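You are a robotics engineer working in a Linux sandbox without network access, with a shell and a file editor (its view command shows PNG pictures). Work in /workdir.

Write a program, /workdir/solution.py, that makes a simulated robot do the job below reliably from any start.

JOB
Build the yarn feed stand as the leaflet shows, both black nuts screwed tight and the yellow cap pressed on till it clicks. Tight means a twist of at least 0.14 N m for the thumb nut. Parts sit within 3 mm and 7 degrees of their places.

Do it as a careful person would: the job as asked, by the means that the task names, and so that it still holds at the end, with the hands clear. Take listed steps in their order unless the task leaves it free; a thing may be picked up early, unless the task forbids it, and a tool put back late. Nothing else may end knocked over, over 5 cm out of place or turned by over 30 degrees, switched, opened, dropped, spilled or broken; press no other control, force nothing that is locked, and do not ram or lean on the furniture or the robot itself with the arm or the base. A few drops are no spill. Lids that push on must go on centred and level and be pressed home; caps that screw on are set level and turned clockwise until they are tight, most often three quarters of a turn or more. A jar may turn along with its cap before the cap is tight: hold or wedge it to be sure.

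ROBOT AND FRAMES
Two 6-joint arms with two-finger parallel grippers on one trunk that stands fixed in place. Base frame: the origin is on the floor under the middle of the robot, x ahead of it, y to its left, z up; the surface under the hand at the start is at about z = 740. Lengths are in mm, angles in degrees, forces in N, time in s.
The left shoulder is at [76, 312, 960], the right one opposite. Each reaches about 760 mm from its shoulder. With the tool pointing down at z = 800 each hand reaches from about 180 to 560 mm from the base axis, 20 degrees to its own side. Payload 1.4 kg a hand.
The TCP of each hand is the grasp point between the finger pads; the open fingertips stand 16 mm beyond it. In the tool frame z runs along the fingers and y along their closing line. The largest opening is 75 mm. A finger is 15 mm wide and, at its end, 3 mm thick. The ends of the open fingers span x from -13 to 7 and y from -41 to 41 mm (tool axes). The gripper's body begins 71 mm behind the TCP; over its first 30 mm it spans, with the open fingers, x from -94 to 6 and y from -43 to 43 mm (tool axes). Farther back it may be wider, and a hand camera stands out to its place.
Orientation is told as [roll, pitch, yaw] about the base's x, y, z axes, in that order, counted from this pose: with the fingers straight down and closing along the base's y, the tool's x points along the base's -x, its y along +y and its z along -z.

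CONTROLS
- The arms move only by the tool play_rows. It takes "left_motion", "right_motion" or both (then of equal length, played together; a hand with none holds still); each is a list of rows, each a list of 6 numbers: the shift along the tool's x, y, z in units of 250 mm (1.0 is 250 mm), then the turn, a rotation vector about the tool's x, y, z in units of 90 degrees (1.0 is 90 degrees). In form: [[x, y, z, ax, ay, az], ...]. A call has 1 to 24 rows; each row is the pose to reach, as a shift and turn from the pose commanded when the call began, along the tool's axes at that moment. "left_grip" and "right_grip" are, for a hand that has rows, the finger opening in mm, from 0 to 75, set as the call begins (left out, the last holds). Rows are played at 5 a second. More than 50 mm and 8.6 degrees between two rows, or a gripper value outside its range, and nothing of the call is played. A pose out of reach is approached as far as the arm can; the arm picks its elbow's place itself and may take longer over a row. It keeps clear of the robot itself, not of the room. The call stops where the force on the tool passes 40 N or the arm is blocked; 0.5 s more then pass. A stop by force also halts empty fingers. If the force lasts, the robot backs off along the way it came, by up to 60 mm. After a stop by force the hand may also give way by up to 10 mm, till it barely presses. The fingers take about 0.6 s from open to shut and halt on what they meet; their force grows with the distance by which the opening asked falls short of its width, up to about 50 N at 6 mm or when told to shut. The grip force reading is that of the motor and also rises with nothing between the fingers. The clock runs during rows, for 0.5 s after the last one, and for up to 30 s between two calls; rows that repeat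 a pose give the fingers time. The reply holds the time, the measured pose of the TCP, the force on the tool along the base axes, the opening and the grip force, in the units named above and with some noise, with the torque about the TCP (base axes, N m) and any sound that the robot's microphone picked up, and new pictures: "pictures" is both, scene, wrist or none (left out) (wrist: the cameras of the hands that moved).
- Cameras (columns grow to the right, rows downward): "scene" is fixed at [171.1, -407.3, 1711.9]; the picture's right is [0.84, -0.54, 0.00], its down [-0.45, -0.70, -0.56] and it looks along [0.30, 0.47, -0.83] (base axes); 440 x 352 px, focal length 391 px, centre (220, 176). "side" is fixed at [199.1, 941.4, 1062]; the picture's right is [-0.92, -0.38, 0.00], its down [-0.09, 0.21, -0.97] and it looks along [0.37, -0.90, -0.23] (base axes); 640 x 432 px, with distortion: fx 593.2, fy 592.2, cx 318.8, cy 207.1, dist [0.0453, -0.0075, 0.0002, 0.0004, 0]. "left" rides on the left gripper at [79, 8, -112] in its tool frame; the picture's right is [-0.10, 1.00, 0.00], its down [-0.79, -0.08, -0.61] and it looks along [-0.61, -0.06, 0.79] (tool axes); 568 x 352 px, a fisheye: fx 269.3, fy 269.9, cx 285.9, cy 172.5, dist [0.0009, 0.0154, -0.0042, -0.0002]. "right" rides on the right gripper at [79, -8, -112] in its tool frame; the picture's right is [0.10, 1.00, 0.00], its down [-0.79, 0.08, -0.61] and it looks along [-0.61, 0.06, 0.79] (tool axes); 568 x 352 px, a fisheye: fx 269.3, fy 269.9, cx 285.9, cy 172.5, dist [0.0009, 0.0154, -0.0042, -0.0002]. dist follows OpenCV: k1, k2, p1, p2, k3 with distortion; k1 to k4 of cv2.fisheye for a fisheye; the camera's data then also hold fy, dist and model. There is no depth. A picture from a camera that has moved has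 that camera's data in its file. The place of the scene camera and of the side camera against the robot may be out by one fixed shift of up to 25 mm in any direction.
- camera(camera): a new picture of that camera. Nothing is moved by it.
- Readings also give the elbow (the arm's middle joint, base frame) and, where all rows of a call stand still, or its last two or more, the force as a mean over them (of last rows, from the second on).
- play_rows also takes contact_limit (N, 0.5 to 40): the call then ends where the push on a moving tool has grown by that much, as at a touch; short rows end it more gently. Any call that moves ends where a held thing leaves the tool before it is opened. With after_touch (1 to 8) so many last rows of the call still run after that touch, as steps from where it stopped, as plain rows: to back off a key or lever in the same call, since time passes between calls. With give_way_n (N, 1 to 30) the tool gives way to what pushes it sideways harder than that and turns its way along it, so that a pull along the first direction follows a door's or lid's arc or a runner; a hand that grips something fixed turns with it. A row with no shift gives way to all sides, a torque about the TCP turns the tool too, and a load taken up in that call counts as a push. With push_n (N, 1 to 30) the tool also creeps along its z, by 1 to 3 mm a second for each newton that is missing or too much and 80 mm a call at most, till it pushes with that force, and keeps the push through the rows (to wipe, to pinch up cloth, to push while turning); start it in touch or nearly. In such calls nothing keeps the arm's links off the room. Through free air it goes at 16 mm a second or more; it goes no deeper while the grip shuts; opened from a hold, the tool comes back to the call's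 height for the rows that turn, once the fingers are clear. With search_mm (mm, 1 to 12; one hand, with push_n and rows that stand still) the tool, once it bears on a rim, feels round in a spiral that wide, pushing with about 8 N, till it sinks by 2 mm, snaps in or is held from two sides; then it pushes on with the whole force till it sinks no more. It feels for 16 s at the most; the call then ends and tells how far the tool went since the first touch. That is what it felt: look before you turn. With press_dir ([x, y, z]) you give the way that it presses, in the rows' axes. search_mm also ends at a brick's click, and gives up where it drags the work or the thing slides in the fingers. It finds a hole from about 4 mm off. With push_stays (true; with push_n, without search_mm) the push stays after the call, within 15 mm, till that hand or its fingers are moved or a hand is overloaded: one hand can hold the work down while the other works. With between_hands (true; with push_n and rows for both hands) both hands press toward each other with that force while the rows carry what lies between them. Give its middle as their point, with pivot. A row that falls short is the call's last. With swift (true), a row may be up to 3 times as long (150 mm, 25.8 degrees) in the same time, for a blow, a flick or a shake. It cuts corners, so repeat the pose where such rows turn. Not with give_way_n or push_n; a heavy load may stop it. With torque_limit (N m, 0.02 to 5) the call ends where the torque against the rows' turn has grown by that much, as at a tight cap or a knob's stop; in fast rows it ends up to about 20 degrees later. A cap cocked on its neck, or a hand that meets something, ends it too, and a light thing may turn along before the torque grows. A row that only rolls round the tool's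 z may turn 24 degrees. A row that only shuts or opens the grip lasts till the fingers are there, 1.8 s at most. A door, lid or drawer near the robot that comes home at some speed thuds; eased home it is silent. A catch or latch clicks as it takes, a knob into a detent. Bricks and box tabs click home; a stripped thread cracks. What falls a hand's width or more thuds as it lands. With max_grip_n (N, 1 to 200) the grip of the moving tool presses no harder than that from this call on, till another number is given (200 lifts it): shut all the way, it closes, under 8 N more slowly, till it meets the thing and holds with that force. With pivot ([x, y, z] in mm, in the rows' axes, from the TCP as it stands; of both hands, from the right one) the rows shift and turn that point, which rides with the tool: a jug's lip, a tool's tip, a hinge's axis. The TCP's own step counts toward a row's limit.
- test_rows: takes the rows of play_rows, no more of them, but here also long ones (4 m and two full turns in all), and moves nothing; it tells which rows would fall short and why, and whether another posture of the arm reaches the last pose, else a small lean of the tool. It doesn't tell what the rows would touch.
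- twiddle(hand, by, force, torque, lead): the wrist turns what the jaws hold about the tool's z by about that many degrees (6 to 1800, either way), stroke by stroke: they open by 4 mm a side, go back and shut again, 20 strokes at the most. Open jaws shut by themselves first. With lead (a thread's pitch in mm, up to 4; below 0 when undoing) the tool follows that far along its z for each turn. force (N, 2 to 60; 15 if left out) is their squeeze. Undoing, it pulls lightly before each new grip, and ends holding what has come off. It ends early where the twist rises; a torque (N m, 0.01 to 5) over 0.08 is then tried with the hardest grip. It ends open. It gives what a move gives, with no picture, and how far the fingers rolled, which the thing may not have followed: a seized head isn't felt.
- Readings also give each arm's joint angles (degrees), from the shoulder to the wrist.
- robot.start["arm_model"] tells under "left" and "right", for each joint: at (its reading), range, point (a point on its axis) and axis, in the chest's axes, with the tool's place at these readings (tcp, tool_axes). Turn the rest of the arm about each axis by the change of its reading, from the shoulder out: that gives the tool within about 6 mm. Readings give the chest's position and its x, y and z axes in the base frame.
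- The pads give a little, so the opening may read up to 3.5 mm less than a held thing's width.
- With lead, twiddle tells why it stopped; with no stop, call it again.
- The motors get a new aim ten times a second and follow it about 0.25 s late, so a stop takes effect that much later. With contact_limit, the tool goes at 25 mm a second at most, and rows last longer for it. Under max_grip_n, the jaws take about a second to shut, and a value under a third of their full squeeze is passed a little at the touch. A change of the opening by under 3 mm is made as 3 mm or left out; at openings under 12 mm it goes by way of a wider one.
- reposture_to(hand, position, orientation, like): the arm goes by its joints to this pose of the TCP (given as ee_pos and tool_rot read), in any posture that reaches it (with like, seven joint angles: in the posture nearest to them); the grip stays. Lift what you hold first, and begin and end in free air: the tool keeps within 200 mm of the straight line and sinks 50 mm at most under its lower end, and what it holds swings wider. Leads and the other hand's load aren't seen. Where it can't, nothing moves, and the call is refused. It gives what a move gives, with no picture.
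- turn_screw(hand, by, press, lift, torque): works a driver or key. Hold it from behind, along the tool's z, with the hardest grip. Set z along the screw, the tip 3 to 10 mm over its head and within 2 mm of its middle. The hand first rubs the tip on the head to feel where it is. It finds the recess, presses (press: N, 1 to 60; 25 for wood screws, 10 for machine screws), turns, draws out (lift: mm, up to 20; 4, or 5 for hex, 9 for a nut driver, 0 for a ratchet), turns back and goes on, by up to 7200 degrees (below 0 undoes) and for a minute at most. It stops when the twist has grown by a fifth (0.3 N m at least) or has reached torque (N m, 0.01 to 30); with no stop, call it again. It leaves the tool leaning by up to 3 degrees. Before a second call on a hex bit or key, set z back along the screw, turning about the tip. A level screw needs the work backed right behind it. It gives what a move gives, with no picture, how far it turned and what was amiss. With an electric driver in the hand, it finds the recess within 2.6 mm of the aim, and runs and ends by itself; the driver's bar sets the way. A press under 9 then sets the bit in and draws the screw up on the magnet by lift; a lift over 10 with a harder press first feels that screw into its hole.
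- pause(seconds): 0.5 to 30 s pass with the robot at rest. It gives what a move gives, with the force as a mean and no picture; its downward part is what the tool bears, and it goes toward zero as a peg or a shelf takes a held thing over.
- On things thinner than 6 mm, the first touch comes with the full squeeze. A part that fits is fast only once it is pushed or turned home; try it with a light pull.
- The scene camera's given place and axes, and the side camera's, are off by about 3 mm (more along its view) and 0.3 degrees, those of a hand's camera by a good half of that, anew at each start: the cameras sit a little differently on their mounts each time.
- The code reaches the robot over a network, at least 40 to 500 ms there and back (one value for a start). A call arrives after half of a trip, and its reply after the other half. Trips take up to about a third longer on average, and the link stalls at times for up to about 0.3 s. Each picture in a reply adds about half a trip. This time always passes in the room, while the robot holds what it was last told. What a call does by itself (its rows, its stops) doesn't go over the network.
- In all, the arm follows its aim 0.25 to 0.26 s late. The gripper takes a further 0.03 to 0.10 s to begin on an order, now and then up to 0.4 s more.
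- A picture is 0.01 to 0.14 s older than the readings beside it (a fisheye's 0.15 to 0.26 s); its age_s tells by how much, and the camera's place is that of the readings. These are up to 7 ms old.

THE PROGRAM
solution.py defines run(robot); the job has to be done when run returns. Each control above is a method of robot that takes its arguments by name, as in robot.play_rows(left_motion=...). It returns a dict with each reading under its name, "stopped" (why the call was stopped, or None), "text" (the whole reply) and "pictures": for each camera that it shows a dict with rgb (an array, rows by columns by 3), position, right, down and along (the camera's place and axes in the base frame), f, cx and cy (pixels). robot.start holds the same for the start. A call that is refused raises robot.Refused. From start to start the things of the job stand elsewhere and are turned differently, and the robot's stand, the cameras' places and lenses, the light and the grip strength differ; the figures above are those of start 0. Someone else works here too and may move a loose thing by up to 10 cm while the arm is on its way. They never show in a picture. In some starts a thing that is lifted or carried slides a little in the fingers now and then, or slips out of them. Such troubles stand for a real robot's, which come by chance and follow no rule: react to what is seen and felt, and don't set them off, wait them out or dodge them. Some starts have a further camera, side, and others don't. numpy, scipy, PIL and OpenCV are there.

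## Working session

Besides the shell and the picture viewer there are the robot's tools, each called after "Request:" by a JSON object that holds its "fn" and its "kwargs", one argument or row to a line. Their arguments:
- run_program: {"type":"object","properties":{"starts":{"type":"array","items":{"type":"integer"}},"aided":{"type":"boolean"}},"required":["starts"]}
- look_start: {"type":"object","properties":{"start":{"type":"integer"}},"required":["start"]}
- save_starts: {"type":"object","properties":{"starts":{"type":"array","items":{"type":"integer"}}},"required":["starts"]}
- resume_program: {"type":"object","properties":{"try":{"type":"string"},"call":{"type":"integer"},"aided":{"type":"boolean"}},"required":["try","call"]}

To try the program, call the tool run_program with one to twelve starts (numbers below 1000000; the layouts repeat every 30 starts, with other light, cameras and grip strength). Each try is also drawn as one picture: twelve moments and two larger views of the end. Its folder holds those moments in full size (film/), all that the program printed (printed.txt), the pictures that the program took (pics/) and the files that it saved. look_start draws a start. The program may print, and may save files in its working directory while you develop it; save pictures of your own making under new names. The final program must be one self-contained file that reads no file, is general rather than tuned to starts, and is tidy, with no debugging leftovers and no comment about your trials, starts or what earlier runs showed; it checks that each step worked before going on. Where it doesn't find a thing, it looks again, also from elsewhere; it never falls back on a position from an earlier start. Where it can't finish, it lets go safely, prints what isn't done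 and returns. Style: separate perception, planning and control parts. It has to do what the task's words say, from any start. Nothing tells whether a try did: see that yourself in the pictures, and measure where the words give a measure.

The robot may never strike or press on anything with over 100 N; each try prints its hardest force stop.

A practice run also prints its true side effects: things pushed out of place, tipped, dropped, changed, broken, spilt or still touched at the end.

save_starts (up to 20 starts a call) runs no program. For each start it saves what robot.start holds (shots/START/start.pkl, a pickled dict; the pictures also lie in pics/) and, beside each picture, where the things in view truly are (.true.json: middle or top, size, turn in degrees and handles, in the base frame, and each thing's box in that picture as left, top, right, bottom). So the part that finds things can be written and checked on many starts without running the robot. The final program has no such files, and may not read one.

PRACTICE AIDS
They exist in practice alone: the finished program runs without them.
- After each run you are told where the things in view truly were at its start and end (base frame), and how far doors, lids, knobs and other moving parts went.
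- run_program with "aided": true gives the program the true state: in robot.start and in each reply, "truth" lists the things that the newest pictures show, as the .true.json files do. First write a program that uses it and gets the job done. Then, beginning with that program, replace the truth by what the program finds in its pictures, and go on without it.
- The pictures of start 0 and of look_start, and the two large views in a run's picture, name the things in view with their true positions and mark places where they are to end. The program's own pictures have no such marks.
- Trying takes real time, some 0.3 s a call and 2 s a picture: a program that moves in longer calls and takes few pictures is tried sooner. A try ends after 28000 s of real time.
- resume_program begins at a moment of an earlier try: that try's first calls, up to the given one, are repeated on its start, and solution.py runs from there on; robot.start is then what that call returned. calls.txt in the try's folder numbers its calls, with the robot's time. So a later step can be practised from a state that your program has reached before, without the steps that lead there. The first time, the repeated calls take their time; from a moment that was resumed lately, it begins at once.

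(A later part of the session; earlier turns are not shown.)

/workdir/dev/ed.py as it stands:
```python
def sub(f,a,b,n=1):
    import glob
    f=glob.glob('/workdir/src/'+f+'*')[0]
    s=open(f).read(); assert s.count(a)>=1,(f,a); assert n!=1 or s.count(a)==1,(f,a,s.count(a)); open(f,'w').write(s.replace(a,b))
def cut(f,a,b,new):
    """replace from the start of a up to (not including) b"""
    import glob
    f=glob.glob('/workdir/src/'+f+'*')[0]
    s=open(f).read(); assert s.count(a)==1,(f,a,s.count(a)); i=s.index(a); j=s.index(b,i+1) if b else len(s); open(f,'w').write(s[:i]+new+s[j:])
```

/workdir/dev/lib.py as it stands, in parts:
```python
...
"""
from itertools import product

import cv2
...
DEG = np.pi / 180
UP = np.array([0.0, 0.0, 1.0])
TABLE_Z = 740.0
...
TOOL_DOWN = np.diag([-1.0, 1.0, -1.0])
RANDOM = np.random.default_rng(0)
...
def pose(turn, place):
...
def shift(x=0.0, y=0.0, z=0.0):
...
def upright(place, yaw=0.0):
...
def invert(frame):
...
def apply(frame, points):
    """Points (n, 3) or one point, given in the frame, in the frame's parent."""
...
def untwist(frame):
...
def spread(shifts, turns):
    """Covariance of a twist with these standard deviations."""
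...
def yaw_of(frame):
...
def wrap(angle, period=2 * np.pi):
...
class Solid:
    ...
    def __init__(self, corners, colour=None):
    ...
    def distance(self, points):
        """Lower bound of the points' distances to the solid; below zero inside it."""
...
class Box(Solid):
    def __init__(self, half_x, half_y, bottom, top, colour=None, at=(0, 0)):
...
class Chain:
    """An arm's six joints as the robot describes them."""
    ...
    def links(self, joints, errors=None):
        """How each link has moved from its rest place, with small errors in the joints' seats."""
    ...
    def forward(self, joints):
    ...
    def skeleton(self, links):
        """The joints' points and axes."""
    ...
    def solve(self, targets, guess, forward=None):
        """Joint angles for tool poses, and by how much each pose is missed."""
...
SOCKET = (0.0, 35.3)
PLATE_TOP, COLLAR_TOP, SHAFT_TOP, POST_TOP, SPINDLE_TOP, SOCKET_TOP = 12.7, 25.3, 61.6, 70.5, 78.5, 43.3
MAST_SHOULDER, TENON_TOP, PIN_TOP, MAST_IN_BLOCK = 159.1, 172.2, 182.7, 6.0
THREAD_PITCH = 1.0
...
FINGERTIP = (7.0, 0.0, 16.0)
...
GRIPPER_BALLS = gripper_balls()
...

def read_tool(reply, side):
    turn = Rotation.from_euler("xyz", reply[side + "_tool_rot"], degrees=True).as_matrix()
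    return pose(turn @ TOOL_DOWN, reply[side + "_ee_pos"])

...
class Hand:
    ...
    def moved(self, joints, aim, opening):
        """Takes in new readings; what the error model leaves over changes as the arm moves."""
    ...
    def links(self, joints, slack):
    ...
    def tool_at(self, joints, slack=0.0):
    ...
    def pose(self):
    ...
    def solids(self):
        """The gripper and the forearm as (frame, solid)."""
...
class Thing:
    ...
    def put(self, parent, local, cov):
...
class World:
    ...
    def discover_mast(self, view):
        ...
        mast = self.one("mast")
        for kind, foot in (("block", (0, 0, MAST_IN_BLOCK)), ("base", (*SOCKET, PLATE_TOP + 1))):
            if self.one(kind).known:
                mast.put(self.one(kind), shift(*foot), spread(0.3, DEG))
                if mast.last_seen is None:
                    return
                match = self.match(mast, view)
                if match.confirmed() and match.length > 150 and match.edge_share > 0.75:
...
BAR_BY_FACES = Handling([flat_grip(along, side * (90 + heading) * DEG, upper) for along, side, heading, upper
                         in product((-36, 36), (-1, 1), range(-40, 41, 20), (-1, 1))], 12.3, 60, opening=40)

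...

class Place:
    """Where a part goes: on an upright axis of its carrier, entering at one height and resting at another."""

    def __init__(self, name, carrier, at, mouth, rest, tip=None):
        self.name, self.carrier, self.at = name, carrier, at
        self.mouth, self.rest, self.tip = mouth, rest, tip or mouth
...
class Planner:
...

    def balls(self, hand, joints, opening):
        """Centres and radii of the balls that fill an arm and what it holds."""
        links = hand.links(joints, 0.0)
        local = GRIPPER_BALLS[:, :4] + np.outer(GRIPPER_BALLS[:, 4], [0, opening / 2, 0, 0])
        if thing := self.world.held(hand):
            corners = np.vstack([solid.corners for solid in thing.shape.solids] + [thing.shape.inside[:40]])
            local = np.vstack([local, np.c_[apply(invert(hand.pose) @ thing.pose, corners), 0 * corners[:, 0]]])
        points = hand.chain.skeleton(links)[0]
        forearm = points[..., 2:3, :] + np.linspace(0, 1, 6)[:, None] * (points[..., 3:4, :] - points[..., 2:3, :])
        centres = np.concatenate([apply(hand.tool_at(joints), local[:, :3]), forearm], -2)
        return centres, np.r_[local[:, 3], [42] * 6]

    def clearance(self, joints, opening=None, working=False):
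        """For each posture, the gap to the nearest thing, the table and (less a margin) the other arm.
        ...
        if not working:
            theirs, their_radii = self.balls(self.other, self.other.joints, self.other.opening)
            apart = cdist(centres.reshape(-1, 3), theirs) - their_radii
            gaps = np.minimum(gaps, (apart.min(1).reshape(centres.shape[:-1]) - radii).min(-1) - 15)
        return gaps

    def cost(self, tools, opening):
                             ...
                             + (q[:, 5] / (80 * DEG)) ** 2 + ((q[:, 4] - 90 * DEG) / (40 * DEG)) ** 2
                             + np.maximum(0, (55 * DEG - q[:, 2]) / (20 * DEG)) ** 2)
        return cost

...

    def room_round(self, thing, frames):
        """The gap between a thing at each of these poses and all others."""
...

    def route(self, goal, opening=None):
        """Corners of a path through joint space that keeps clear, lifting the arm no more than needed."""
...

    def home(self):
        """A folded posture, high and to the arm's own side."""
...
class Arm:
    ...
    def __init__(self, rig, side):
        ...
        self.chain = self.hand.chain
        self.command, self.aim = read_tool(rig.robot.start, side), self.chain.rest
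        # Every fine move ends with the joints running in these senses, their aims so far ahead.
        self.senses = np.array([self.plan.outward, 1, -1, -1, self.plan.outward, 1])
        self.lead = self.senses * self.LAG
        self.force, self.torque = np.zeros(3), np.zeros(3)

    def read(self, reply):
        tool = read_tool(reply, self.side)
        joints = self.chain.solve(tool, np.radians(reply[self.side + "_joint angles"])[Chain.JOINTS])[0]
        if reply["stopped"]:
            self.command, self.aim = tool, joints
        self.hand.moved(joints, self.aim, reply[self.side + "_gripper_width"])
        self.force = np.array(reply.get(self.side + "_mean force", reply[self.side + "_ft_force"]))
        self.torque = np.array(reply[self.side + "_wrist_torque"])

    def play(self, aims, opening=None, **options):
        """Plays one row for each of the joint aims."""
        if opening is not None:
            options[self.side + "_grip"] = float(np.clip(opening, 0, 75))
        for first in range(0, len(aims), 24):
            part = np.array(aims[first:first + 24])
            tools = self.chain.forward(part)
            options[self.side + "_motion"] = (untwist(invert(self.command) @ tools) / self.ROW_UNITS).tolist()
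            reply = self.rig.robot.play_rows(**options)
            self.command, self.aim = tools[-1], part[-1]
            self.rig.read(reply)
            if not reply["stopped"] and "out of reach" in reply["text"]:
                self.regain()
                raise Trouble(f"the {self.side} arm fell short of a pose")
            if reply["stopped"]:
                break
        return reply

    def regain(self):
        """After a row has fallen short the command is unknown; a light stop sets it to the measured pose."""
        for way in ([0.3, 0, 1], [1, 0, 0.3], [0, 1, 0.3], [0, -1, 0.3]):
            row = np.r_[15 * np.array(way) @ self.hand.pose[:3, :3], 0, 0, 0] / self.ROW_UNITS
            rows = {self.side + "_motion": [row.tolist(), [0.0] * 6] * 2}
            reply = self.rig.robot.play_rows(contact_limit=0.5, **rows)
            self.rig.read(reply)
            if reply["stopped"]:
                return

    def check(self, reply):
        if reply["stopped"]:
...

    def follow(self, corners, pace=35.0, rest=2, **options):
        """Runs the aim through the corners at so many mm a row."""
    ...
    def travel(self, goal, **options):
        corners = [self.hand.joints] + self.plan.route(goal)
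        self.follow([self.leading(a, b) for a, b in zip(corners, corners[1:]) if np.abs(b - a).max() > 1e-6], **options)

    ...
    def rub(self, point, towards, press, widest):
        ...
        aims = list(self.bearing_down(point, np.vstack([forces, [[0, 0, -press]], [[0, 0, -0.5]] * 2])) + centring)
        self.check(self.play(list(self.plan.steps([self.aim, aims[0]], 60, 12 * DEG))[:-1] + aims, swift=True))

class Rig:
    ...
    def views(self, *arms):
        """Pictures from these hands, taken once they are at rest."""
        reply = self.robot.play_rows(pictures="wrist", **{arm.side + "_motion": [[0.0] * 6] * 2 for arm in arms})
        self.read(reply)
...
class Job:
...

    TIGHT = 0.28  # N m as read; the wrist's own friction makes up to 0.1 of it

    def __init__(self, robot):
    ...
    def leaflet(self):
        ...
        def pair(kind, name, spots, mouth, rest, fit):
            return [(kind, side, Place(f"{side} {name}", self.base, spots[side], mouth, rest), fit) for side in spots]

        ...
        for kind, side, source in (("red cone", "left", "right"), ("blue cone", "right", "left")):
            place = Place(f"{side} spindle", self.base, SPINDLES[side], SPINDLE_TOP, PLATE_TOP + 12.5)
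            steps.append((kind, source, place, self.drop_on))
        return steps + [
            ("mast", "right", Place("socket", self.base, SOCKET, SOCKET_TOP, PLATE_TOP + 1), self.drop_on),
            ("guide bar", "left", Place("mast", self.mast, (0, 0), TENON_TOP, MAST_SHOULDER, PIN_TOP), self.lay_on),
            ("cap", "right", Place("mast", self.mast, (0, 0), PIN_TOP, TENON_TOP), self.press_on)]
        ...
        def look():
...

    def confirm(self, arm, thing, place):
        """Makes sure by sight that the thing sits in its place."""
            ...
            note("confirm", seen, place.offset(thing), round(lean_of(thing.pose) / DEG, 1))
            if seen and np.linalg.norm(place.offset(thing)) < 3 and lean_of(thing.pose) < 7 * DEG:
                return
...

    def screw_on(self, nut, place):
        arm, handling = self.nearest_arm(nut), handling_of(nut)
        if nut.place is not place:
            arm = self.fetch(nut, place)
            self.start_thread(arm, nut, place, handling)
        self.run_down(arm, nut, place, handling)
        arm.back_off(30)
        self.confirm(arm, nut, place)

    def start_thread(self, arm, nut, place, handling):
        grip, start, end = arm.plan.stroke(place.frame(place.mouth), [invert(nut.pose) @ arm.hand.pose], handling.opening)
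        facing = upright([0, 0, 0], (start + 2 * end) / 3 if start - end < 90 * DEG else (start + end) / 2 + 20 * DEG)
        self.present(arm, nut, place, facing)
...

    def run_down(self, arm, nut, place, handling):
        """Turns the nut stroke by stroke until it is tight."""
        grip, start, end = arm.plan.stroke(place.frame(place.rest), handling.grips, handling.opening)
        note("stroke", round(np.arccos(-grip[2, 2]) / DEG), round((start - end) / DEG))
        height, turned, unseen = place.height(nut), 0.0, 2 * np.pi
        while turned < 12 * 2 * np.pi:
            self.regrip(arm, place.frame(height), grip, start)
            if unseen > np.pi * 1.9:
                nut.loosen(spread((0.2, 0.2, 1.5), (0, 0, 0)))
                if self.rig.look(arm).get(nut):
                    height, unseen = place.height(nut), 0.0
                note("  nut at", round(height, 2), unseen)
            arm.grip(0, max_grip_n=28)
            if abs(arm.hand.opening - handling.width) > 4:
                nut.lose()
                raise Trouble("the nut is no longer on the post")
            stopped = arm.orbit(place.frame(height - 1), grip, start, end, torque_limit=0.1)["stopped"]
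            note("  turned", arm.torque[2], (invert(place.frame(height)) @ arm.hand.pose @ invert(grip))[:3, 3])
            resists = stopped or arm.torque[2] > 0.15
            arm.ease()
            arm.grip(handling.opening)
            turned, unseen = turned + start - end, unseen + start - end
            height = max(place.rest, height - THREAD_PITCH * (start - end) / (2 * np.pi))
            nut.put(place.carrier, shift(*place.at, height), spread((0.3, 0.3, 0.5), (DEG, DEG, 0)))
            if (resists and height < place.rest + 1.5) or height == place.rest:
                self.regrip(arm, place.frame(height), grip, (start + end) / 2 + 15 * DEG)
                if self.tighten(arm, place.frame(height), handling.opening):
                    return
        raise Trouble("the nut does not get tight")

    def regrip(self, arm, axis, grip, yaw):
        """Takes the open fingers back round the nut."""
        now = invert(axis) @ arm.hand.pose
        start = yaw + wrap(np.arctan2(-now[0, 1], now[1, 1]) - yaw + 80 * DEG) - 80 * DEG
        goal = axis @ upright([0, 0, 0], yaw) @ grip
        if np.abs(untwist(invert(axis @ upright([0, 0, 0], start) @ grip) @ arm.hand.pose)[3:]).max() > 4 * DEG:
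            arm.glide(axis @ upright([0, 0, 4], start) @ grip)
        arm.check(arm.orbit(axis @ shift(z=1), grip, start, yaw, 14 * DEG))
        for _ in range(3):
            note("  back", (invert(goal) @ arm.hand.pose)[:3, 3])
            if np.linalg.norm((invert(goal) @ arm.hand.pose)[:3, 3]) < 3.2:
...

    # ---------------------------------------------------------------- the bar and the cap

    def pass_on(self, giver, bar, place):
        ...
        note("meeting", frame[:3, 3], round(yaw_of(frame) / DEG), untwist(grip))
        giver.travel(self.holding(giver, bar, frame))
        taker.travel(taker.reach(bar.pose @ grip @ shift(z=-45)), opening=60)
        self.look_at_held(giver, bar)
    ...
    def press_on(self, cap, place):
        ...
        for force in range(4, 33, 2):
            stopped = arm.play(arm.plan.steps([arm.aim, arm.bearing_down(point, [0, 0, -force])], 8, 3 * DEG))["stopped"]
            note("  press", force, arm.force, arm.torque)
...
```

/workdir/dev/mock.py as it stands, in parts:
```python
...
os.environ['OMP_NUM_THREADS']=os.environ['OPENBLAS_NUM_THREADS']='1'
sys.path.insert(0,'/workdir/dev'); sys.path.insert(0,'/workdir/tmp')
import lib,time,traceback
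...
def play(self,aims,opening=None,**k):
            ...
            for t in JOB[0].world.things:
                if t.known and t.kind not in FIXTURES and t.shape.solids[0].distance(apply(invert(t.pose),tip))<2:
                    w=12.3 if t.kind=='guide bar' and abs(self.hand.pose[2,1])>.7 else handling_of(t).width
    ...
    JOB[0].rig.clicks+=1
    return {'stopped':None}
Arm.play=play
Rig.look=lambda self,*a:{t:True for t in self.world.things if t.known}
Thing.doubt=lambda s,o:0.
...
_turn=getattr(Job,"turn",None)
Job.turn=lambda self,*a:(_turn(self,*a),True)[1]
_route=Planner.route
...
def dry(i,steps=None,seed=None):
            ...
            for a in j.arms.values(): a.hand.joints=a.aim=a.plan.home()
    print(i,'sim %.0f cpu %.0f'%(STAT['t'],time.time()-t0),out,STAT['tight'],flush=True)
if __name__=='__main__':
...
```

```bash
cd /workdir && cp -r src tmp/src_v3 && cat > tmp/e1.py <<'E'
import sys; sys.path.insert(0,'/workdir/dev')
from ed import *
cut('e','    def read(self, reply):\n        tool','    def check(self, reply):','''    def read(self, reply):
        self.joint_angles = reply[self.side + "_joint angles"]
        self.measured = read_tool(reply, self.side)
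        joints = self.chain.solve(self.measured, np.radians(self.joint_angles)[Chain.JOINTS])[0]
        self.hand.moved(joints, self.aim, reply[self.side + "_gripper_width"])
        self.force = np.array(reply.get(self.side + "_mean force", reply[self.side + "_ft_force"]))
        self.torque = np.array(reply[self.side + "_wrist_torque"])

    def play(self, aims, opening=None, **options):
        """Plays one row for each of the joint aims, or more where one would be too long."""
        if opening is not None:
            options[self.side + "_grip"] = float(np.clip(opening, 0, 75))
        scale = 3 if options.get("swift") else 1
        aims = self.plan.steps([self.aim, *aims], 46 * scale, 8 * DEG * scale, least=1)
        for first in range(0, len(aims), 24):
            part = aims[first:first + 24]
            tools = self.chain.forward(part)
            options[self.side + "_motion"] = (untwist(invert(self.command) @ tools) / self.ROW_UNITS).tolist()
            reply = self.rig.play_rows(**options)
            self.command, self.aim = tools[-1], part[-1]
            self.rig.read(reply)
            short = "out of reach" in reply["text"]
            if short or reply["stopped"]:
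                for arm in self.rig.arms.values():
                    arm.regain()
                return reply["stopped"] or "a pose was out of reach"
        return None

    def regain(self):
        """After a call that has ended early the commanded pose is unknown, so it is set to the measured one."""
        self.command, self.aim = self.measured, self.hand.joints
        turn = Rotation.from_matrix(self.measured[:3, :3] @ TOOL_DOWN).as_euler("xyz", degrees=True)
        with suppress(self.rig.robot.Refused):
            self.rig.read(self.rig.robot.reposture_to(hand=self.side, position=self.measured[:3, 3].tolist(),
                                                      orientation=turn.tolist(), like=list(self.joint_angles)))

''')
cut('e','    def check(self, reply):','    def follow(','''    def check(self, stopped):
        if stopped:
            raise Trouble(f"the {self.side} arm did not finish a move: {stopped}")

''')
sub('e','''        self.command, self.aim = read_tool(rig.robot.start, side), self.chain.rest
''','''        self.command, self.aim = read_tool(rig.robot.start, side), self.chain.rest
        self.read(rig.robot.start)
''')
sub('e','''        self.force, self.torque = np.zeros(3), np.zeros(3)

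    def read''','''
    def read''')
sub('e','''        self.check(self.play(list(self.plan.steps([self.aim, aims[0]], 60, 12 * DEG))[:-1] + aims, swift=True))''','''        self.check(self.play(aims, swift=True))''')
sub('e','''    def read(self, reply):
        for arm in self.arms.values():''','''    def play_rows(self, **arguments):
        try:
            return self.robot.play_rows(**arguments)
        except self.robot.Refused as refusal:
            raise Trouble(f"a move was refused: {refusal}") from refusal

    def read(self, reply):
        for arm in self.arms.values():''')
sub('e','''        reply = self.robot.play_rows(pictures="wrist", **{arm.side + "_motion": [[0.0] * 6] * 2 for arm in arms})''','''        reply = self.play_rows(pictures="wrist", **{arm.side + "_motion": [[0.0] * 6] * 2 for arm in arms})''')
sub('a','from itertools import product\n','from contextlib import suppress\nfrom itertools import pairwise, product\n')

cut('d','    def route(self, goal, opening=None):','    def home(self):','''    def detours(self, start, goal):
        """Corners of paths through joint space: the straight one, ever higher ones, and then some at random."""
        home, lifts = self.home(), [np.radians([0, -lift, 0, 0, 0, 0]) for lift in (0, 4, 8, 13, 20, 28)]
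        yield from ([start + lift, goal + lift] for lift in lifts)
        yield from ([start + lift, home, goal + lift] for lift in lifts[1:])
        ends = np.array([start, goal])
        for _ in range(80):
            rises, backs = (np.outer(RANDOM.uniform(0, 90, 2), UP) for _ in range(2))
            clear, reached = self.solve(upright(rises) @ self.hand.tool_at(ends) @ upright(-backs), ends, reserve=0.4)
            first, last = np.where(reached[:, None], clear, ends)
            between = RANDOM.dirichlet([2, 2, 1]) @ [first, last, home] + RANDOM.normal(0, 8 * DEG, 6)
            yield [first, np.clip(between, *np.radians([[-80, -20, 35, -78, 20, -100], [80, 90, 150, 78, 160, 100]])), last]

    def route(self, goal):
        """Corners of a path that keeps clear of all things, except in as far as its ends are near them."""
        start, best = self.hand.joints, (-np.inf, None)
        for corners in self.detours(start, goal):
            path = np.vstack([start, self.steps([start, *corners, goal], 12, 4 * DEG)])
            gaps = self.clearance(path)
            way = np.r_[0, np.linalg.norm(np.diff(self.chain.forward(path)[:, :3, 3], axis=0), axis=1)].cumsum()
            wanted = np.minimum(28, np.minimum(gaps[0] - 1 + 0.2 * way, gaps[-1] - 1 + 0.2 * (way[-1] - way)))
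            best = max(best, ((gaps - wanted).min(), [*corners, goal]), key=lambda entry: entry[0])
            if best[0] >= 0:
                break
        if best[0] < -18:
            raise Trouble(f"no clear route for the {self.hand.side} arm")
        return best[1]

    def steps(self, corners, length, angle, least=0):
        """Joint angles along the corners, so dense that the tool moves and turns no more than given."""
        corners = np.array(corners)
        tools = self.chain.forward(np.linspace(corners[:-1], corners[1:], 7))
        moves = untwist(invert(tools[:-1]) @ tools[1:])
        counts = 6 * np.maximum(np.linalg.norm(moves[..., :3], axis=-1) / length,
                                np.linalg.norm(moves[..., 3:], axis=-1) / angle).max(0)
        path = [np.linspace(start, end, max(least, int(np.ceil(count))) + 1)[1:]
                for (start, end), count in zip(pairwise(corners), counts)]
        return np.vstack(path) if sum(map(len, path)) else corners[-1:]

''')
sub('d','''                             + np.maximum(0, (55 * DEG - q[:, 2]) / (20 * DEG)) ** 2)''','''                             + np.maximum(0, (55 * DEG - q[:, 2]) / (20 * DEG)) ** 2
                             + np.maximum(0, (np.abs(q[:, 3]) - 72 * DEG) / (8 * DEG)) ** 2)''')
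sub('e','''        corners = [self.hand.joints] + self.plan.route(goal)
        self.follow([self.leading(a, b) for a, b in zip(corners, corners[1:]) if np.abs(b - a).max() > 1e-6], **options)''','''        legs = [(a, b) for a, b in pairwise([self.hand.joints] + self.plan.route(goal)) if np.abs(b - a).max() > 1e-6]
        self.follow([self.leading(a, b) for a, b in legs] or [self.aim], **options)''')

sub('c','''        for kind, foot in (("block", (0, 0, MAST_IN_BLOCK)), ("base", (*SOCKET, PLATE_TOP + 1))):
            if self.one(kind).known:
                mast.put(self.one(kind), shift(*foot), spread(0.3, DEG))
                if mast.last_seen is None:
                    return
''','''        for kind, foot in (("block", (0, 0, MAST_IN_BLOCK)), ("base", (*SOCKET, PLATE_TOP + 1))):
            if self.one(kind).known:
                mast.put(self.one(kind), shift(*foot), spread(0.3, DEG))
                if mast.last_seen is None and kind == "block":
                    return
''')

cut('f','    def screw_on(self, nut, place):','    def start_thread(','''    def screw_on(self, nut, place):
        arm, handling = self.arms[place.side], handling_of(nut)
        if nut.place is place:
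            self.confirm(arm, nut, place, leeway=9)
        else:
            arm = self.fetch(nut, place)
            self.start_thread(arm, nut, place, handling)
        self.run_down(arm, nut, place, handling)
        arm.back_off(30)
        self.confirm(arm, nut, place)

''')
cut('f','    def run_down(self, arm','    # ---------------------------------------------------------------- the bar','''    def run_down(self, arm, nut, place, handling):
        """Turns the nut stroke by stroke until it is tight."""
        grip, start, end = arm.plan.stroke(place.frame(place.rest), handling.grips, handling.opening)
        note("stroke", round(np.arccos(-grip[2, 2]) / DEG), round((start - end) / DEG))
        height, turned, unseen = place.height(nut), 0.0, 2 * np.pi
        if np.linalg.norm((arm.hand.pose - nut.pose)[:3, 3]) > 20:
            self.retire(self.rig.other(arm))
            goal = arm.reach(place.frame(height) @ upright([0, 0, 0], start) @ grip)
            arm.travel(goal - 2.5 * arm.run_in(goal), opening=handling.opening)
            self.rig.look(arm)
            arm.settle(arm.reach(place.frame(height) @ upright([0, 0, 0], start) @ grip))
        while turned < 10 * 2 * np.pi:
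            self.regrip(arm, place.frame(height), grip, start)
            if unseen > 1.9 * np.pi:
                nut.loosen(spread((0.2, 0.2, 1.5), 0))
                if self.rig.look(arm).get(nut):
                    height, unseen = place.height(nut), 0.0
                note("  nut at", round(height, 2), unseen)
            self.pinch(arm, handling, 30)
            resists = self.turn(arm, place.frame(height - 1), grip, start, end, height < place.rest + 2)
            arm.grip(handling.opening)
            turned, unseen = turned + start - end, unseen + start - end
            height -= THREAD_PITCH * (start - end) / (2 * np.pi)
            due, height = height < place.rest - 0.5, max(height, place.rest)
            self.lodge(nut, place, height)
            if resists or due:
                self.regrip(arm, place.frame(height), grip, (start + end) / 2 + 15 * DEG)
                if self.tighten(arm, place.frame(height), handling):
                    return
        raise Trouble("the nut does not get tight")

    def regrip(self, arm, axis, grip, yaw):
        """Takes the open fingers back round the nut."""
        now = invert(axis) @ arm.hand.pose
        start = yaw + wrap(np.arctan2(-now[0, 1], now[1, 1]) - yaw + 80 * DEG) - 80 * DEG
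        goal = axis @ upright([0, 0, 0], yaw) @ grip
        off = untwist(invert(axis @ upright([0, 0, 0], start) @ grip) @ arm.hand.pose)
        if np.linalg.norm(off[:3]) > 5 or np.linalg.norm(off[3:]) > 4 * DEG:
            arm.glide(axis @ upright([0, 0, 4], start) @ grip)
        arm.check(arm.orbit(axis @ shift(z=1), grip, start, yaw, 14 * DEG))
        for _ in range(3):
            note("  back", (invert(goal) @ arm.hand.pose)[:3, 3])
            if np.linalg.norm((invert(goal) @ arm.hand.pose)[:3, 3]) < 3.2:
                return
            arm.settle(arm.reach(goal))

    def pinch(self, arm, handling, squeeze):
        arm.grip(0, max_grip_n=squeeze)
        if abs(arm.hand.opening - handling.width + 1) > 4:
            arm.grip(handling.opening)
            raise Trouble("the fingers have shut on nothing")

    def turn(self, arm, axis, grip, start, end, wary):
        """One stroke; a wary one goes in short stages and ends where the nut resists. Tells whether it did."""
        for a, b in pairwise(np.linspace(start, end, 5 if wary else 2)):
            stopped = arm.orbit(axis, grip, a, b)
            astray = (invert(axis @ upright([0, 0, 0], b) @ grip) @ arm.hand.pose)[:3, 3]
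            note("  turned", round(b / DEG), arm.torque[2], astray, arm.hand.opening)
            if stopped or (wary and (arm.torque[2] > self.RESISTING or np.linalg.norm(astray) > 6)):
                return True
        return False

    def tighten(self, arm, axis, handling):
        """Twists with the hardest grip, a little more at a time so that the thread is safe. Tells if it holds."""
        self.pinch(arm, handling, 200)
        joints, grip, twists = arm.hand.joints, invert(axis) @ arm.hand.pose, []
        for ahead in np.arange(1.2, 9, 0.5) * DEG:
            goal = arm.plan.solve(axis @ upright([0, 0, 0], -ahead) @ grip, joints, arm.hand.slack)[0]
            arm.check(arm.play([arm.leading(joints, goal)] * 3))
            twists.append(arm.torque[2])
            if len(twists) > 1 and min(twists[-2:]) > self.TIGHT or len(twists) > 5 and max(twists) < self.RESISTING:
                break
        note("  tighten", np.array(twists))
        arm.grip(handling.opening)
        return np.median(twists[-3:]) > self.TIGHT - 0.03

''')
sub('f','''    TIGHT = 0.28  # N m as read; the wrist's own friction makes up to 0.1 of it
''','''    RESISTING, TIGHT = 0.15, 0.28  # N m as read; the wrist's own friction makes up to 0.1 of it
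''')
sub('f','''    def confirm(self, arm, thing, place):''','''    def confirm(self, arm, thing, place, leeway=3.0):''')
sub('f','np.linalg.norm(place.offset(thing)) < 3 and','np.linalg.norm(place.offset(thing)) < leeway and')
sub('f','''Place(f"{side} {name}", self.base, spots[side], mouth, rest), fit)''','''Place(f"{side} {name}", side, self.base, spots[side], mouth, rest), fit)''')
sub('f','Place(f"{side} spindle", self.base','Place(f"{side} spindle", side, self.base')
sub('f','Place("socket", self.base','Place("socket", "right", self.base')
sub('f','Place("mast", self.mast','Place("mast", "right", self.mast',2)
sub('d','''    def __init__(self, name, carrier, at, mouth, rest, tip=None):
        self.name, self.carrier, self.at = name, carrier, at''','''    def __init__(self, name, side, carrier, at, mouth, rest, tip=None):
        self.name, self.side, self.carrier, self.at = name, side, carrier, at''')
sub('f','''            stopped = arm.play(arm.plan.steps([arm.aim, arm.bearing_down(point, [0, 0, -force])], 8, 3 * DEG))["stopped"]''','''            stopped = arm.play(arm.plan.steps([arm.aim, arm.bearing_down(point, [0, 0, -force])], 8, 3 * DEG))''')
E
python3 tmp/e1.py && sed -i "s/return {'stopped':None}/return None/" dev/mock.py && python3 dev/build.py lib && (python3 dev/mock.py -s 13 $(seq 0 14) > tmp/o1 & python3 dev/mock.py -s 13 $(seq 15 29) > tmp/o2; wait; cat tmp/o1 tmp/o2)
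```

```text
0 sim 61 cpu 5 [] []
1 sim 60 cpu 5 [] []
2 sim 61 cpu 7 [] []
3 sim 61 cpu 5 [] []
4 sim 61 cpu 6 [] ['pass_on 2(67,10)']
5 sim 56 cpu 6 [] ['pass_on 1(67,6)']
6 sim 57 cpu 7 [] []
7 sim 59 cpu 6 [] []
8 sim 60 cpu 5 [] []
9 sim 57 cpu 7 [] []
10 sim 13 cpu 4 ['13 [603. 406.]: the hands cannot pass on the guide bar with this grip [pass_on]'] []
11 sim 59 cpu 5 [] []
12 sim 13 cpu 3 ['13 [590. 411.]: the hands cannot pass on the guide bar with this grip [pass_on]'] []
13 sim 59 cpu 7 [] []
14 sim 61 cpu 7 [] []
15 sim 58 cpu 7 [] []
16 sim 60 cpu 7 [] []
17 sim 13 cpu 3 ['13 [631. 406.]: the hands cannot pass on the guide bar with this grip [pass_on]'] []
18 sim 57 cpu 6 [] []
19 sim 60 cpu 6 [] []
20 sim 59 cpu 8 [] ['pass_on 0(67,4)']
21 sim 59 cpu 8 [] ['pass_on 0(67,4)']
22 sim 13 cpu 4 ['13 [592. 383.]: the hands cannot pass on the guide bar with this grip [pass_on]'] []
23 sim 57 cpu 7 [] []
24 sim 60 cpu 7 [] ['pass_on -0(67,5)']
25 sim 60 cpu 5 [] []
26 sim 59 cpu 6 [] []
27 sim 58 cpu 7 [] ['pass_on 1(67,5)']
28 sim 57 cpu 7 [] []
29 sim 60 cpu 6 [] []
```

```bash
cd /workdir && cat > tmp/m1.py <<'E'
import sys; sys.path.insert(0,'/workdir/dev')
from mock import *
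np.set_printoptions(precision=1,suppress=True,linewidth=200)
om=Planner.meeting
def meeting(self, giver, thing, handling, place):
    held, grips = invert(thing.pose) @ giver.hand.pose, handling.grips
    there = self.turned(thing.shape, place.frame(place.rest))
    pl=self.placing_cost(there, grips, place, handling.opening).min(1)
    print('held tip',apply(held,FINGERTIP),'z',held[:3,2],'x',held[:3,0],'mast',place.frame(0)[:3,3])
    print([(g[0,3].round(),g[:2,2].round(1),g[2,1].round(),round(c,1)) for g,c in zip(grips,pl) if np.isfinite(c)][::2].__repr__().replace('np.float64','').replace('array',''))
    f,g=om(self,giver,thing,handling,place); print('->',f[:3,3],round(yaw_of(f)/DEG),g[:3,3],g[:3,2],g[:3,0]); return f,g
Planner.meeting=meeting
for i in (10,12,22,0,20): dry(i,[13])
E
python3 tmp/m1.py
```

```text
held tip [17.4 -4.1 -7.6] z [ 0.5 -0.  -0.9] x [-0.9 -0.  -0.5] mast [552.2  29.5 753.7]
[((-39.0), ([ 0.6, -0.8]), (-1.0), (1.7)), ((-38.0), ([ 0.3, -0.9]), (-1.0), (1.7)), ((-37.0), ([ 0., -1.]), (-1.0), (3.6)), ((-36.0), ([-0.3, -0.9]), (-1.0), (7.1)), ((-38.0), ([0.3, 0.9]), (1.0), (4.8)), ((-37.0), ([0., 1.]), (1.0), (3.5)), ((-36.0), ([-0.3,  0.9]), (1.0), (4.1)), ((33.0), ([ 0.6, -0.8]), (-1.0), (3.0)), ((36.0), ([ 0.3, -0.9]), (1.0), (4.1)), ((37.0), ([ 0., -1.]), (1.0), (3.5)), ((36.0), ([0.3, 0.9]), (-1.0), (7.1)), ((37.0), ([0., 1.]), (-1.0), (3.6)), ((38.0), ([-0.3,  0.9]), (-1.0), (1.7)), ((39.0), ([-0.6,  0.8]), (-1.0), (1.7))]
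10 sim 13 cpu 4 ['13 [603. 406.]: the hands cannot pass on the guide bar with this grip [pass_on>meeting]'] []
held tip [-14.   -3.   -7.4] z [-0.5 -0.  -0.9] x [ 0.9 -0.  -0.5] mast [543.1  23.3 753.7]
[((-39.0), ([ 0.6, -0.8]), (-1.0), (2.1)), ((-38.0), ([ 0.3, -0.9]), (-1.0), (1.9)), ((-37.0), ([ 0., -1.]), (-1.0), (3.8)), ((-36.0), ([-0.3, -0.9]), (-1.0), (7.3)), ((-38.0), ([0.3, 0.9]), (1.0), (5.0)), ((-37.0), ([0., 1.]), (1.0), (3.7)), ((-36.0), ([-0.3,  0.9]), (1.0), (4.2)), ((33.0), ([ 0.6, -0.8]), (-1.0), (3.1)), ((36.0), ([ 0.3, -0.9]), (1.0), (4.2)), ((37.0), ([ 0., -1.]), (1.0), (3.7)), ((36.0), ([0.3, 0.9]), (-1.0), (7.3)), ((37.0), ([0., 1.]), (-1.0), (3.8)), ((38.0), ([-0.3,  0.9]), (-1.0), (1.9)), ((39.0), ([-0.6,  0.8]), (-1.0), (2.1))]
12 sim 13 cpu 4 ['13 [590. 411.]: the hands cannot pass on the guide bar with this grip [pass_on>meeting]'] []
held tip [16.7 -3.9 -7.5] z [ 0.5 -0.  -0.9] x [-0.9 -0.  -0.5] mast [544.   36.3 753.7]
[((-39.0), ([ 0.6, -0.8]), (-1.0), (1.9)), ((-38.0), ([ 0.3, -0.9]), (-1.0), (1.5)), ((-37.0), ([ 0., -1.]), (-1.0), (2.9)), ((-36.0), ([-0.3, -0.9]), (-1.0), (6.1)), ((-33.0), ([-0.6, -0.8]), (1.0), (7.1)), ((-38.0), ([0.3, 0.9]), (1.0), (3.8)), ((-37.0), ([0., 1.]), (1.0), (2.8)), ((-36.0), ([-0.3,  0.9]), (1.0), (3.8)), ((33.0), ([ 0.6, -0.8]), (-1.0), (3.1)), ((36.0), ([ 0.3, -0.9]), (1.0), (3.8)), ((37.0), ([ 0., -1.]), (1.0), (2.8)), ((38.0), ([-0.3, -0.9]), (1.0), (3.8)), ((36.0), ([0.3, 0.9]), (-1.0), (6.1)), ((37.0), ([0., 1.]), (-1.0), (2.9)), ((38.0), ([-0.3,  0.9]), (-1.0), (1.5)), ((39.0), ([-0.6,  0.8]), (-1.0), (1.9))]
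22 sim 13 cpu 3 ['13 [592. 383.]: the hands cannot pass on the guide bar with this grip [pass_on>meeting]'] []
held tip [22.  -2.9 -7.3] z [-0.5 -0.  -0.9] x [ 0.9 -0.  -0.5] mast [529.3  27.6 753.7]
[((-39.0), ([ 0.6, -0.8]), (-1.0), (2.5)), ((-38.0), ([ 0.3, -0.9]), (-1.0), (1.9)), ((-37.0), ([ 0., -1.]), (-1.0), (3.3)), ((-36.0), ([-0.3, -0.9]), (-1.0), (6.7)), ((-36.0), ([0.3, 0.9]), (-1.0), (4.7)), ((-35.0), ([0., 1.]), (-1.0), (3.0)), ((-34.0), ([-0.3,  0.9]), (-1.0), (1.8)), ((-33.0), ([-0.6,  0.8]), (-1.0), (3.0)), ((34.0), ([ 0.3, -0.9]), (-1.0), (1.8)), ((35.0), ([ 0., -1.]), (-1.0), (3.0)), ((36.0), ([-0.3, -0.9]), (-1.0), (4.7)), ((36.0), ([0.3, 0.9]), (-1.0), (6.7)), ((37.0), ([0., 1.]), (-1.0), (3.3)), ((38.0), ([-0.3,  0.9]), (-1.0), (1.9)), ((39.0), ([-0.6,  0.8]), (-1.0), (2.5))]
-> [420. 180. 950.] 140 [-38.3   3.4   6.1] [ 0.3 -0.9 -0. ] [-0.9 -0.3 -0. ]
0 sim 61 cpu 5 [] []
held tip [-12.6  -3.1  -7.2] z [-0.3 -0.  -0.9] x [ 0.9 -0.  -0.3] mast [539.1  27.3 753.7]
[((-39.0), ([ 0.6, -0.8]), (-1.0), (2.1)), ((-38.0), ([ 0.3, -0.9]), (-1.0), (1.9)), ((-37.0), ([ 0., -1.]), (-1.0), (3.8)), ((-36.0), ([-0.3, -0.9]), (-1.0), (7.3)), ((-38.0), ([0.3, 0.9]), (1.0), (5.1)), ((-37.0), ([0., 1.]), (1.0), (3.7)), ((-36.0), ([-0.3,  0.9]), (1.0), (4.2)), ((33.0), ([ 0.6, -0.8]), (-1.0), (3.1)), ((36.0), ([ 0.3, -0.9]), (1.0), (4.2)), ((37.0), ([ 0., -1.]), (1.0), (3.7)), ((36.0), ([0.3, 0.9]), (-1.0), (7.3)), ((37.0), ([0., 1.]), (-1.0), (3.8)), ((38.0), ([-0.3,  0.9]), (-1.0), (1.9)), ((39.0), ([-0.6,  0.8]), (-1.0), (2.1))]
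-> [420. 180. 950.] 160 [35.   4.   6.1] [ 0. -1. -0.] [-1.  0. -0.]
20 sim 58 cpu 7 [] []
```

```bash
cd /workdir && cat > tmp/e1.py <<'E'
import sys; sys.path.insert(0,'/workdir/dev')
from ed import *
sub('d','in product((-36, 36), (-1, 1), range(-40, 41, 20), (-1, 1))]','in product((-58, -36, 36, 58), (-1, 1), range(-40, 41, 20), (-1, 1))]')
cut('d','    def meeting(self','    def room_round(','''    def meeting(self, giver, thing, handling, place):
        """Where the other arm should hold the thing for this one to take it over, and this one's grip."""
        held, grips = invert(thing.pose) @ giver.hand.pose, handling.grips
        there = self.turned(thing.shape, place.frame(place.rest))
        room = np.array([gap(gripper(grip, 64), gripper(held, 44)) for grip in grips])
        placing = (self.placing_cost(there, grips, place, handling.opening).min(1) + (grips[:, 0, 3] / 70) ** 2
                   + np.where(room < 12, np.inf, np.maximum(0, 1 - room / 25)))
        spots = product((300, 360, 420), (-60, 20, 100, 180), TABLE_Z + np.array([110, 160, 210]), range(0, 360, 20))
        frames = np.array([upright(spot[:3], spot[3] * DEG) for spot in spots])
        giving = giver.cost(frames @ held, giver.hand.opening)
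        giving[np.isfinite(giving)] += 5 * np.maximum(0, 1 - self.room_round(thing, frames[np.isfinite(giving)]) / 60)
        frames, giving = frames[giving < 5], giving[giving < 5]
        grips, placing = grips[np.argsort(placing)[:12]], np.sort(placing)[:12]
        tools = np.array([[frames @ grip @ shift(z=-back) for back in (0, 55)] for grip in grips])
        cost = self.cost(tools, 75).max(1) + giving + 2 * placing[:, None]
        for i, k in zip(*np.unravel_index(np.argsort(cost, axis=None)[:300], cost.shape)):
            if np.isfinite(cost[i, k]):
                mine = self.balls(self.hand, self.solve(tools[i, :, k])[0], 64)
                centres, radii = self.balls(giver.hand, giver.solve(frames[k] @ held)[0], 44)
                if gap(mine, (centres[radii > 0], radii[radii > 0])).min() > 12:
                    return frames[k], grips[i]
        raise BadGrip(f"the hands cannot pass on the {thing.kind} with this grip")

''')
sub('d','''class Place:''','''def gripper(tool, opening):
    """Centres and radii of the balls that fill a gripper at this pose."""
    return apply(tool, GRIPPER_BALLS[:, :3] + np.outer(GRIPPER_BALLS[:, 4], [0, opening / 2, 0])), GRIPPER_BALLS[:, 3]


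def gap(balls, others):
    """The gap between each of some sets of balls and one other set."""
    (centres, radii), (theirs, their_radii) = balls, others
    return ((cdist(centres.reshape(-1, 3), theirs) - their_radii).min(1).reshape(centres.shape[:-1]) - radii).min(-1)


class Place:''')
cut('d','    def balls(self, hand','    def clearance(','''    def balls(self, hand, joints, opening):
        """Centres and radii of the balls that fill an arm and what it holds."""
        local, radii = gripper(np.eye(4), opening)
        if thing := self.world.held(hand):
            corners = np.vstack([solid.corners for solid in thing.shape.solids] + [thing.shape.inside[:40]])
            local = np.vstack([local, apply(invert(hand.pose) @ thing.pose, corners)])
            radii = np.pad(radii, (0, len(corners)))
        points = hand.chain.skeleton(hand.links(joints, 0.0))[0]
        forearm = points[..., 2:3, :] + np.linspace(0, 1, 6)[:, None] * (points[..., 3:4, :] - points[..., 2:3, :])
        return np.concatenate([apply(hand.tool_at(joints), local), forearm], -2), np.r_[radii, [42] * 6]

''')
sub('d','''            theirs, their_radii = self.balls(self.other, self.other.joints, self.other.opening)
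            apart = cdist(centres.reshape(-1, 3), theirs) - their_radii
            gaps = np.minimum(gaps, (apart.min(1).reshape(centres.shape[:-1]) - radii).min(-1) - 15)
''','''            theirs = self.balls(self.other, self.other.joints, self.other.opening)
            gaps = np.minimum(gaps, gap((centres, radii), theirs) - 15)
''')
sub('f','taker.travel(taker.reach(bar.pose @ grip @ shift(z=-45)), opening=60)','taker.travel(taker.reach(bar.pose @ grip @ shift(z=-55)), opening=60)')
sub('f','''        giver.travel(self.holding(giver, bar, frame))
''','''        self.retire(taker)
        giver.travel(self.holding(giver, bar, frame))
''')
E
python3 tmp/e1.py && python3 dev/build.py lib && (python3 dev/mock.py $(seq 0 14) > tmp/o1 & python3 dev/mock.py $(seq 15 29) > tmp/o2; wait; cat tmp/o1 tmp/o2)
```

```text
0 sim 682 cpu 16 ['6 [475. 305.]: the thumb nut does not sit on the left post []', '7 [ 488. -203.]: the thumb nut does not sit on the right post []', '14 [ 431. -228.]: the fingers did not get the cap [fetch]'] []
1 sim 680 cpu 17 ['6 [368. 265.]: the thumb nut does not sit on the left post []', '7 [ 383. -216.]: the thumb nut does not sit on the right post []', '14 [ 530. -228.]: the fingers did not get the cap [fetch]'] []
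2 sim 690 cpu 22 ['6 [473. 296.]: the thumb nut does not sit on the left post []', '7 [ 374. -144.]: the thumb nut does not sit on the right post []', '14 [ 596. -298.]: the fingers did not get the cap [fetch]'] []
3 sim 686 cpu 19 ['6 [330. 251.]: the thumb nut does not sit on the left post []', '7 [ 372. -154.]: the thumb nut does not sit on the right post []', '14 [ 573. -274.]: the fingers did not get the cap [fetch]'] ['pass_on 2(67,9)']
4 sim 684 cpu 19 ['6 [397. 270.]: the thumb nut does not sit on the left post []', '7 [ 377. -218.]: the thumb nut does not sit on the right post []', '14 [ 474. -297.]: the fingers did not get the cap [fetch]'] []
5 sim 637 cpu 18 ['6 [399. 293.]: the thumb nut does not sit on the left post []', '7 [ 427. -208.]: the thumb nut does not sit on the right post []', '13 [556. 377.]: no clear route for the right arm [pass_on>travel>route]', '14 [ 550. -266.]: the fingers did not get the cap [fetch]'] []
6 sim 692 cpu 16 ['6 [380. 225.]: the thumb nut does not sit on the left post []', '7 [ 387. -233.]: the thumb nut does not sit on the right post []', '14 [ 517. -286.]: the fingers did not get the cap [fetch]'] []
7 sim 684 cpu 16 ['6 [453. 294.]: the thumb nut does not sit on the left post []', '7 [ 431. -251.]: the thumb nut does not sit on the right post []', '14 [ 532. -261.]: the fingers did not get the cap [fetch]'] []
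8 sim 685 cpu 17 ['6 [392. 265.]: the thumb nut does not sit on the left post []', '7 [ 357. -168.]: the thumb nut does not sit on the right post []', '14 [ 491. -297.]: the fingers did not get the cap [fetch]'] []
9 sim 689 cpu 18 ['6 [352. 315.]: the thumb nut does not sit on the left post []', '7 [ 395. -174.]: the thumb nut does not sit on the right post []', '14 [ 546. -261.]: the fingers did not get the cap [fetch]'] []
10 sim 686 cpu 16 ['6 [439. 296.]: the thumb nut does not sit on the left post []', '7 [ 443. -210.]: the thumb nut does not sit on the right post []', '14 [ 546. -235.]: the fingers did not get the cap [fetch]'] []
11 sim 680 cpu 19 ['6 [437. 254.]: the thumb nut does not sit on the left post []', '7 [ 370. -199.]: the thumb nut does not sit on the right post []', '14 [ 442. -191.]: the fingers did not get the cap [fetch]'] []
12 sim 687 cpu 19 ['6 [442. 295.]: the thumb nut does not sit on the left post []', '7 [ 457. -243.]: the thumb nut does not sit on the right post []', '14 [ 571. -277.]: the fingers did not get the cap [fetch]'] []
13 sim 687 cpu 22 ['6 [390. 281.]: the thumb nut does not sit on the left post []', '7 [ 372. -122.]: the thumb nut does not sit on the right post []', '14 [ 505. -285.]: the fingers did not get the cap [fetch]'] []
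14 sim 682 cpu 20 ['6 [418. 259.]: the thumb nut does not sit on the left post []', '7 [345. -83.]: the thumb nut does not sit on the right post []', '14 [ 601. -177.]: the fingers did not get the cap [fetch]'] []
15 sim 691 cpu 19 ['6 [393. 259.]: the thumb nut does not sit on the left post []', '7 [ 365. -131.]: the thumb nut does not sit on the right post []', '14 [ 449. -176.]: the fingers did not get the cap [fetch]'] []
16 sim 698 cpu 19 ['6 [410. 295.]: the thumb nut does not sit on the left post []', '7 [ 464. -235.]: the thumb nut does not sit on the right post []', '14 [ 555. -280.]: the fingers did not get the cap [fetch]'] []
17 sim 646 cpu 17 ['6 [363. 235.]: the thumb nut does not sit on the left post []', '7 [ 365. -125.]: the thumb nut does not sit on the right post []', '10 [ 779. -136.]: the red cone is out of reach []', '14 [ 484. -239.]: the fingers did not get the cap [fetch]'] []
18 sim 674 cpu 17 ['6 [441. 286.]: the thumb nut does not sit on the left post []', '7 [ 463. -208.]: the thumb nut does not sit on the right post []', '14 [ 529. -264.]: the fingers did not get the cap [fetch]'] []
19 sim 701 cpu 18 ['6 [433. 290.]: the thumb nut does not sit on the left post []', '7 [ 417. -213.]: the thumb nut does not sit on the right post []', '14 [ 547. -276.]: the fingers did not get the cap [fetch]'] []
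20 sim 681 cpu 19 ['6 [445. 291.]: the thumb nut does not sit on the left post []', '7 [ 441. -213.]: the thumb nut does not sit on the right post []', '14 [ 583. -264.]: the fingers did not get the cap [fetch]'] []
21 sim 690 cpu 16 ['6 [391. 278.]: the thumb nut does not sit on the left post []', '7 [ 422. -211.]: the thumb nut does not sit on the right post []', '14 [ 527. -300.]: the fingers did not get the cap [fetch]'] []
22 sim 688 cpu 17 ['6 [397. 282.]: the thumb nut does not sit on the left post []', '7 [ 422. -237.]: the thumb nut does not sit on the right post []', '14 [ 564. -247.]: the fingers did not get the cap [fetch]'] []
23 sim 685 cpu 16 ['6 [394. 188.]: the thumb nut does not sit on the left post []', '7 [ 406. -118.]: the thumb nut does not sit on the right post []', '14 [ 680. -235.]: the fingers did not get the cap [fetch]'] []
24 sim 694 cpu 17 ['6 [408. 282.]: the thumb nut does not sit on the left post []', '7 [ 402. -231.]: the thumb nut does not sit on the right post []', '14 [ 523. -289.]: the fingers did not get the cap [fetch]'] []
25 sim 689 cpu 15 ['6 [442. 308.]: the thumb nut does not sit on the left post []', '7 [ 420. -217.]: the thumb nut does not sit on the right post []', '14 [ 663. -167.]: the fingers did not get the cap [fetch]'] []
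26 sim 687 cpu 19 ['6 [407. 231.]: the thumb nut does not sit on the left post []', '7 [377. -90.]: the thumb nut does not sit on the right post []', '14 [ 552. -310.]: the fingers did not get the cap [fetch]'] []
27 sim 670 cpu 22 ['6 [366. 216.]: the thumb nut does not sit on the left post []', '7 [ 442. -237.]: the thumb nut does not sit on the right post []', '14 [ 516. -289.]: the fingers did not get the cap [fetch]'] []
28 sim 684 cpu 21 ['6 [419. 265.]: the thumb nut does not sit on the left post []', '7 [ 339. -207.]: the thumb nut does not sit on the right post []', '14 [ 611. -153.]: the fingers did not get the cap [fetch]'] []
29 sim 687 cpu 19 ['6 [436. 258.]: the thumb nut does not sit on the left post []', '7 [ 445. -245.]: the thumb nut does not sit on the right post []', '14 [ 517. -244.]: the fingers did not get the cap [fetch]'] []
```

```bash
cd /workdir && python3 - <<'E'
s=open('dev/mock.py').read()
s=s.replace("(_turn(self,*a),True)[1]","(_turn(self,*a),a[1][2,3]<TABLE_Z+61.2)[1]").replace("t.shape.solids[0].distance(apply(invert(t.pose),tip))<2","t.shape.solids[0].distance(apply(invert(t.pose),tip))<(5 if t.kind=='cap' else 2)")
s=s.replace("Arm.play=play","Arm.play=play\nArm.read=lambda s,r:s.__dict__.update(force=np.zeros(3),torque=np.zeros(3))")
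s=s.replace("    print(i,'sim","    if out or STAT['tight'] or V: print(i,'sim")
open('dev/mock.py','w').write(s)
E
cat > tmp/m1.py <<'E'
import sys; sys.argv.append('-v'); sys.path.insert(0,'/workdir/dev')
from mock import *
np.set_printoptions(precision=0,suppress=True,linewidth=200)
for k in range(6):
  try: dry(5,[13])
  except Trouble: break
p,goal=STAT['fail']
path=p.steps([p.hand.joints,goal],25,8*DEG)
print(p.clearance(path)); print(p.clearance(path,working=True))
print(p.chain.forward(path)[:,:3,3].T); print(p.other.pose, p.chain.forward(goal)*100)
E
python3 tmp/m1.py 2>&1 | grep -v "^ *\(held\|reach\|shut\|land\|tenon\|lower\|take\|conf\|plan\)" | tail -22; python3 - <<'E'
import sys; sys.path.insert(0,'/workdir/tmp'); sys.path.insert(0,'/workdir/dev')
from t2 import *
for i in (17,2): print([(t['name'],t['centre'][:2],t['yaw']) for t in truths(i) if t['centre'][1]<0 and t['centre'][0]>520 or 'base' in t['name']])
E
```

```text
meeting [420. 180. 950.] -60 [-55.  -2.   6.  -2.  -1.   1.]
5 sim 57 cpu 6 [] ['pass_on -1(67,6)']
meeting [420. 180. 950.] -60 [-55.  -2.   6.  -2.  -1.   1.]
start [  0.   5. 100.  70.  90.   0.] goal [ 57.  38. 122. -71.  77. -90.] [67.  6.]
[ 81.  96. 110. 122. 116. 109. 102.  95.  91.  77.  60.  50.  43.  44.  46.  21.   1.   7.   8. -13. -15. -11. -16. -19. -16.   6.]
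[ 81.  96. 110. 122. 116. 109. 102.  95.  91.  77.  60.  50.  43.  44.  46.  21.   1.   7.  26.  45.  39.  34.  28.  22.  16.  11.]
[[ 352.  370.  389.  406.  422.  438.  452.  464.  475.  485.  492.  498.  502.  504.  504.  502.  498.  492.  483.  473.  461.  446.  430.  413.  394.  373.]
 [-290. -279. -266. -252. -236. -219. -201. -182. -162. -140. -119.  -96.  -74.  -51.  -28.   -5.   18.   40.   61.   81.  100.  118.  134.  149.  162.  173.]
 [ 964.  953.  944.  935.  927.  920.  914.  909.  905.  901.  899.  897.  897.  897.  898.  901.  904.  907.  912.  917.  923.  929.  936.  943.  951.  959.]]
[[ -0.   1.   0. 427.]
 [  1.   0.  -0. 161.]
 [ -0.  -0.  -1. 959.]
 [  0.   0.   0.   1.]] [[   94.     1.    35. 37290.]
 [  -35.     1.    94. 17266.]
 [    0.  -100.     1. 95886.]
 [    0.     0.     0.   100.]]
[('feed stand base', [511.0, 30.0], -93.0), ('yarn cone', [779.0, -136.0], -91.0), ('square mast', [660.0, -163.0], -116.0)]
[('feed stand base', [505.0, 30.0], -90.0), ('yarn cone', [746.0, -201.0], -116.0), ('square mast', [643.0, -187.0], -101.0), ('mast cap', [596.0, -298.0], -60.0)]
```

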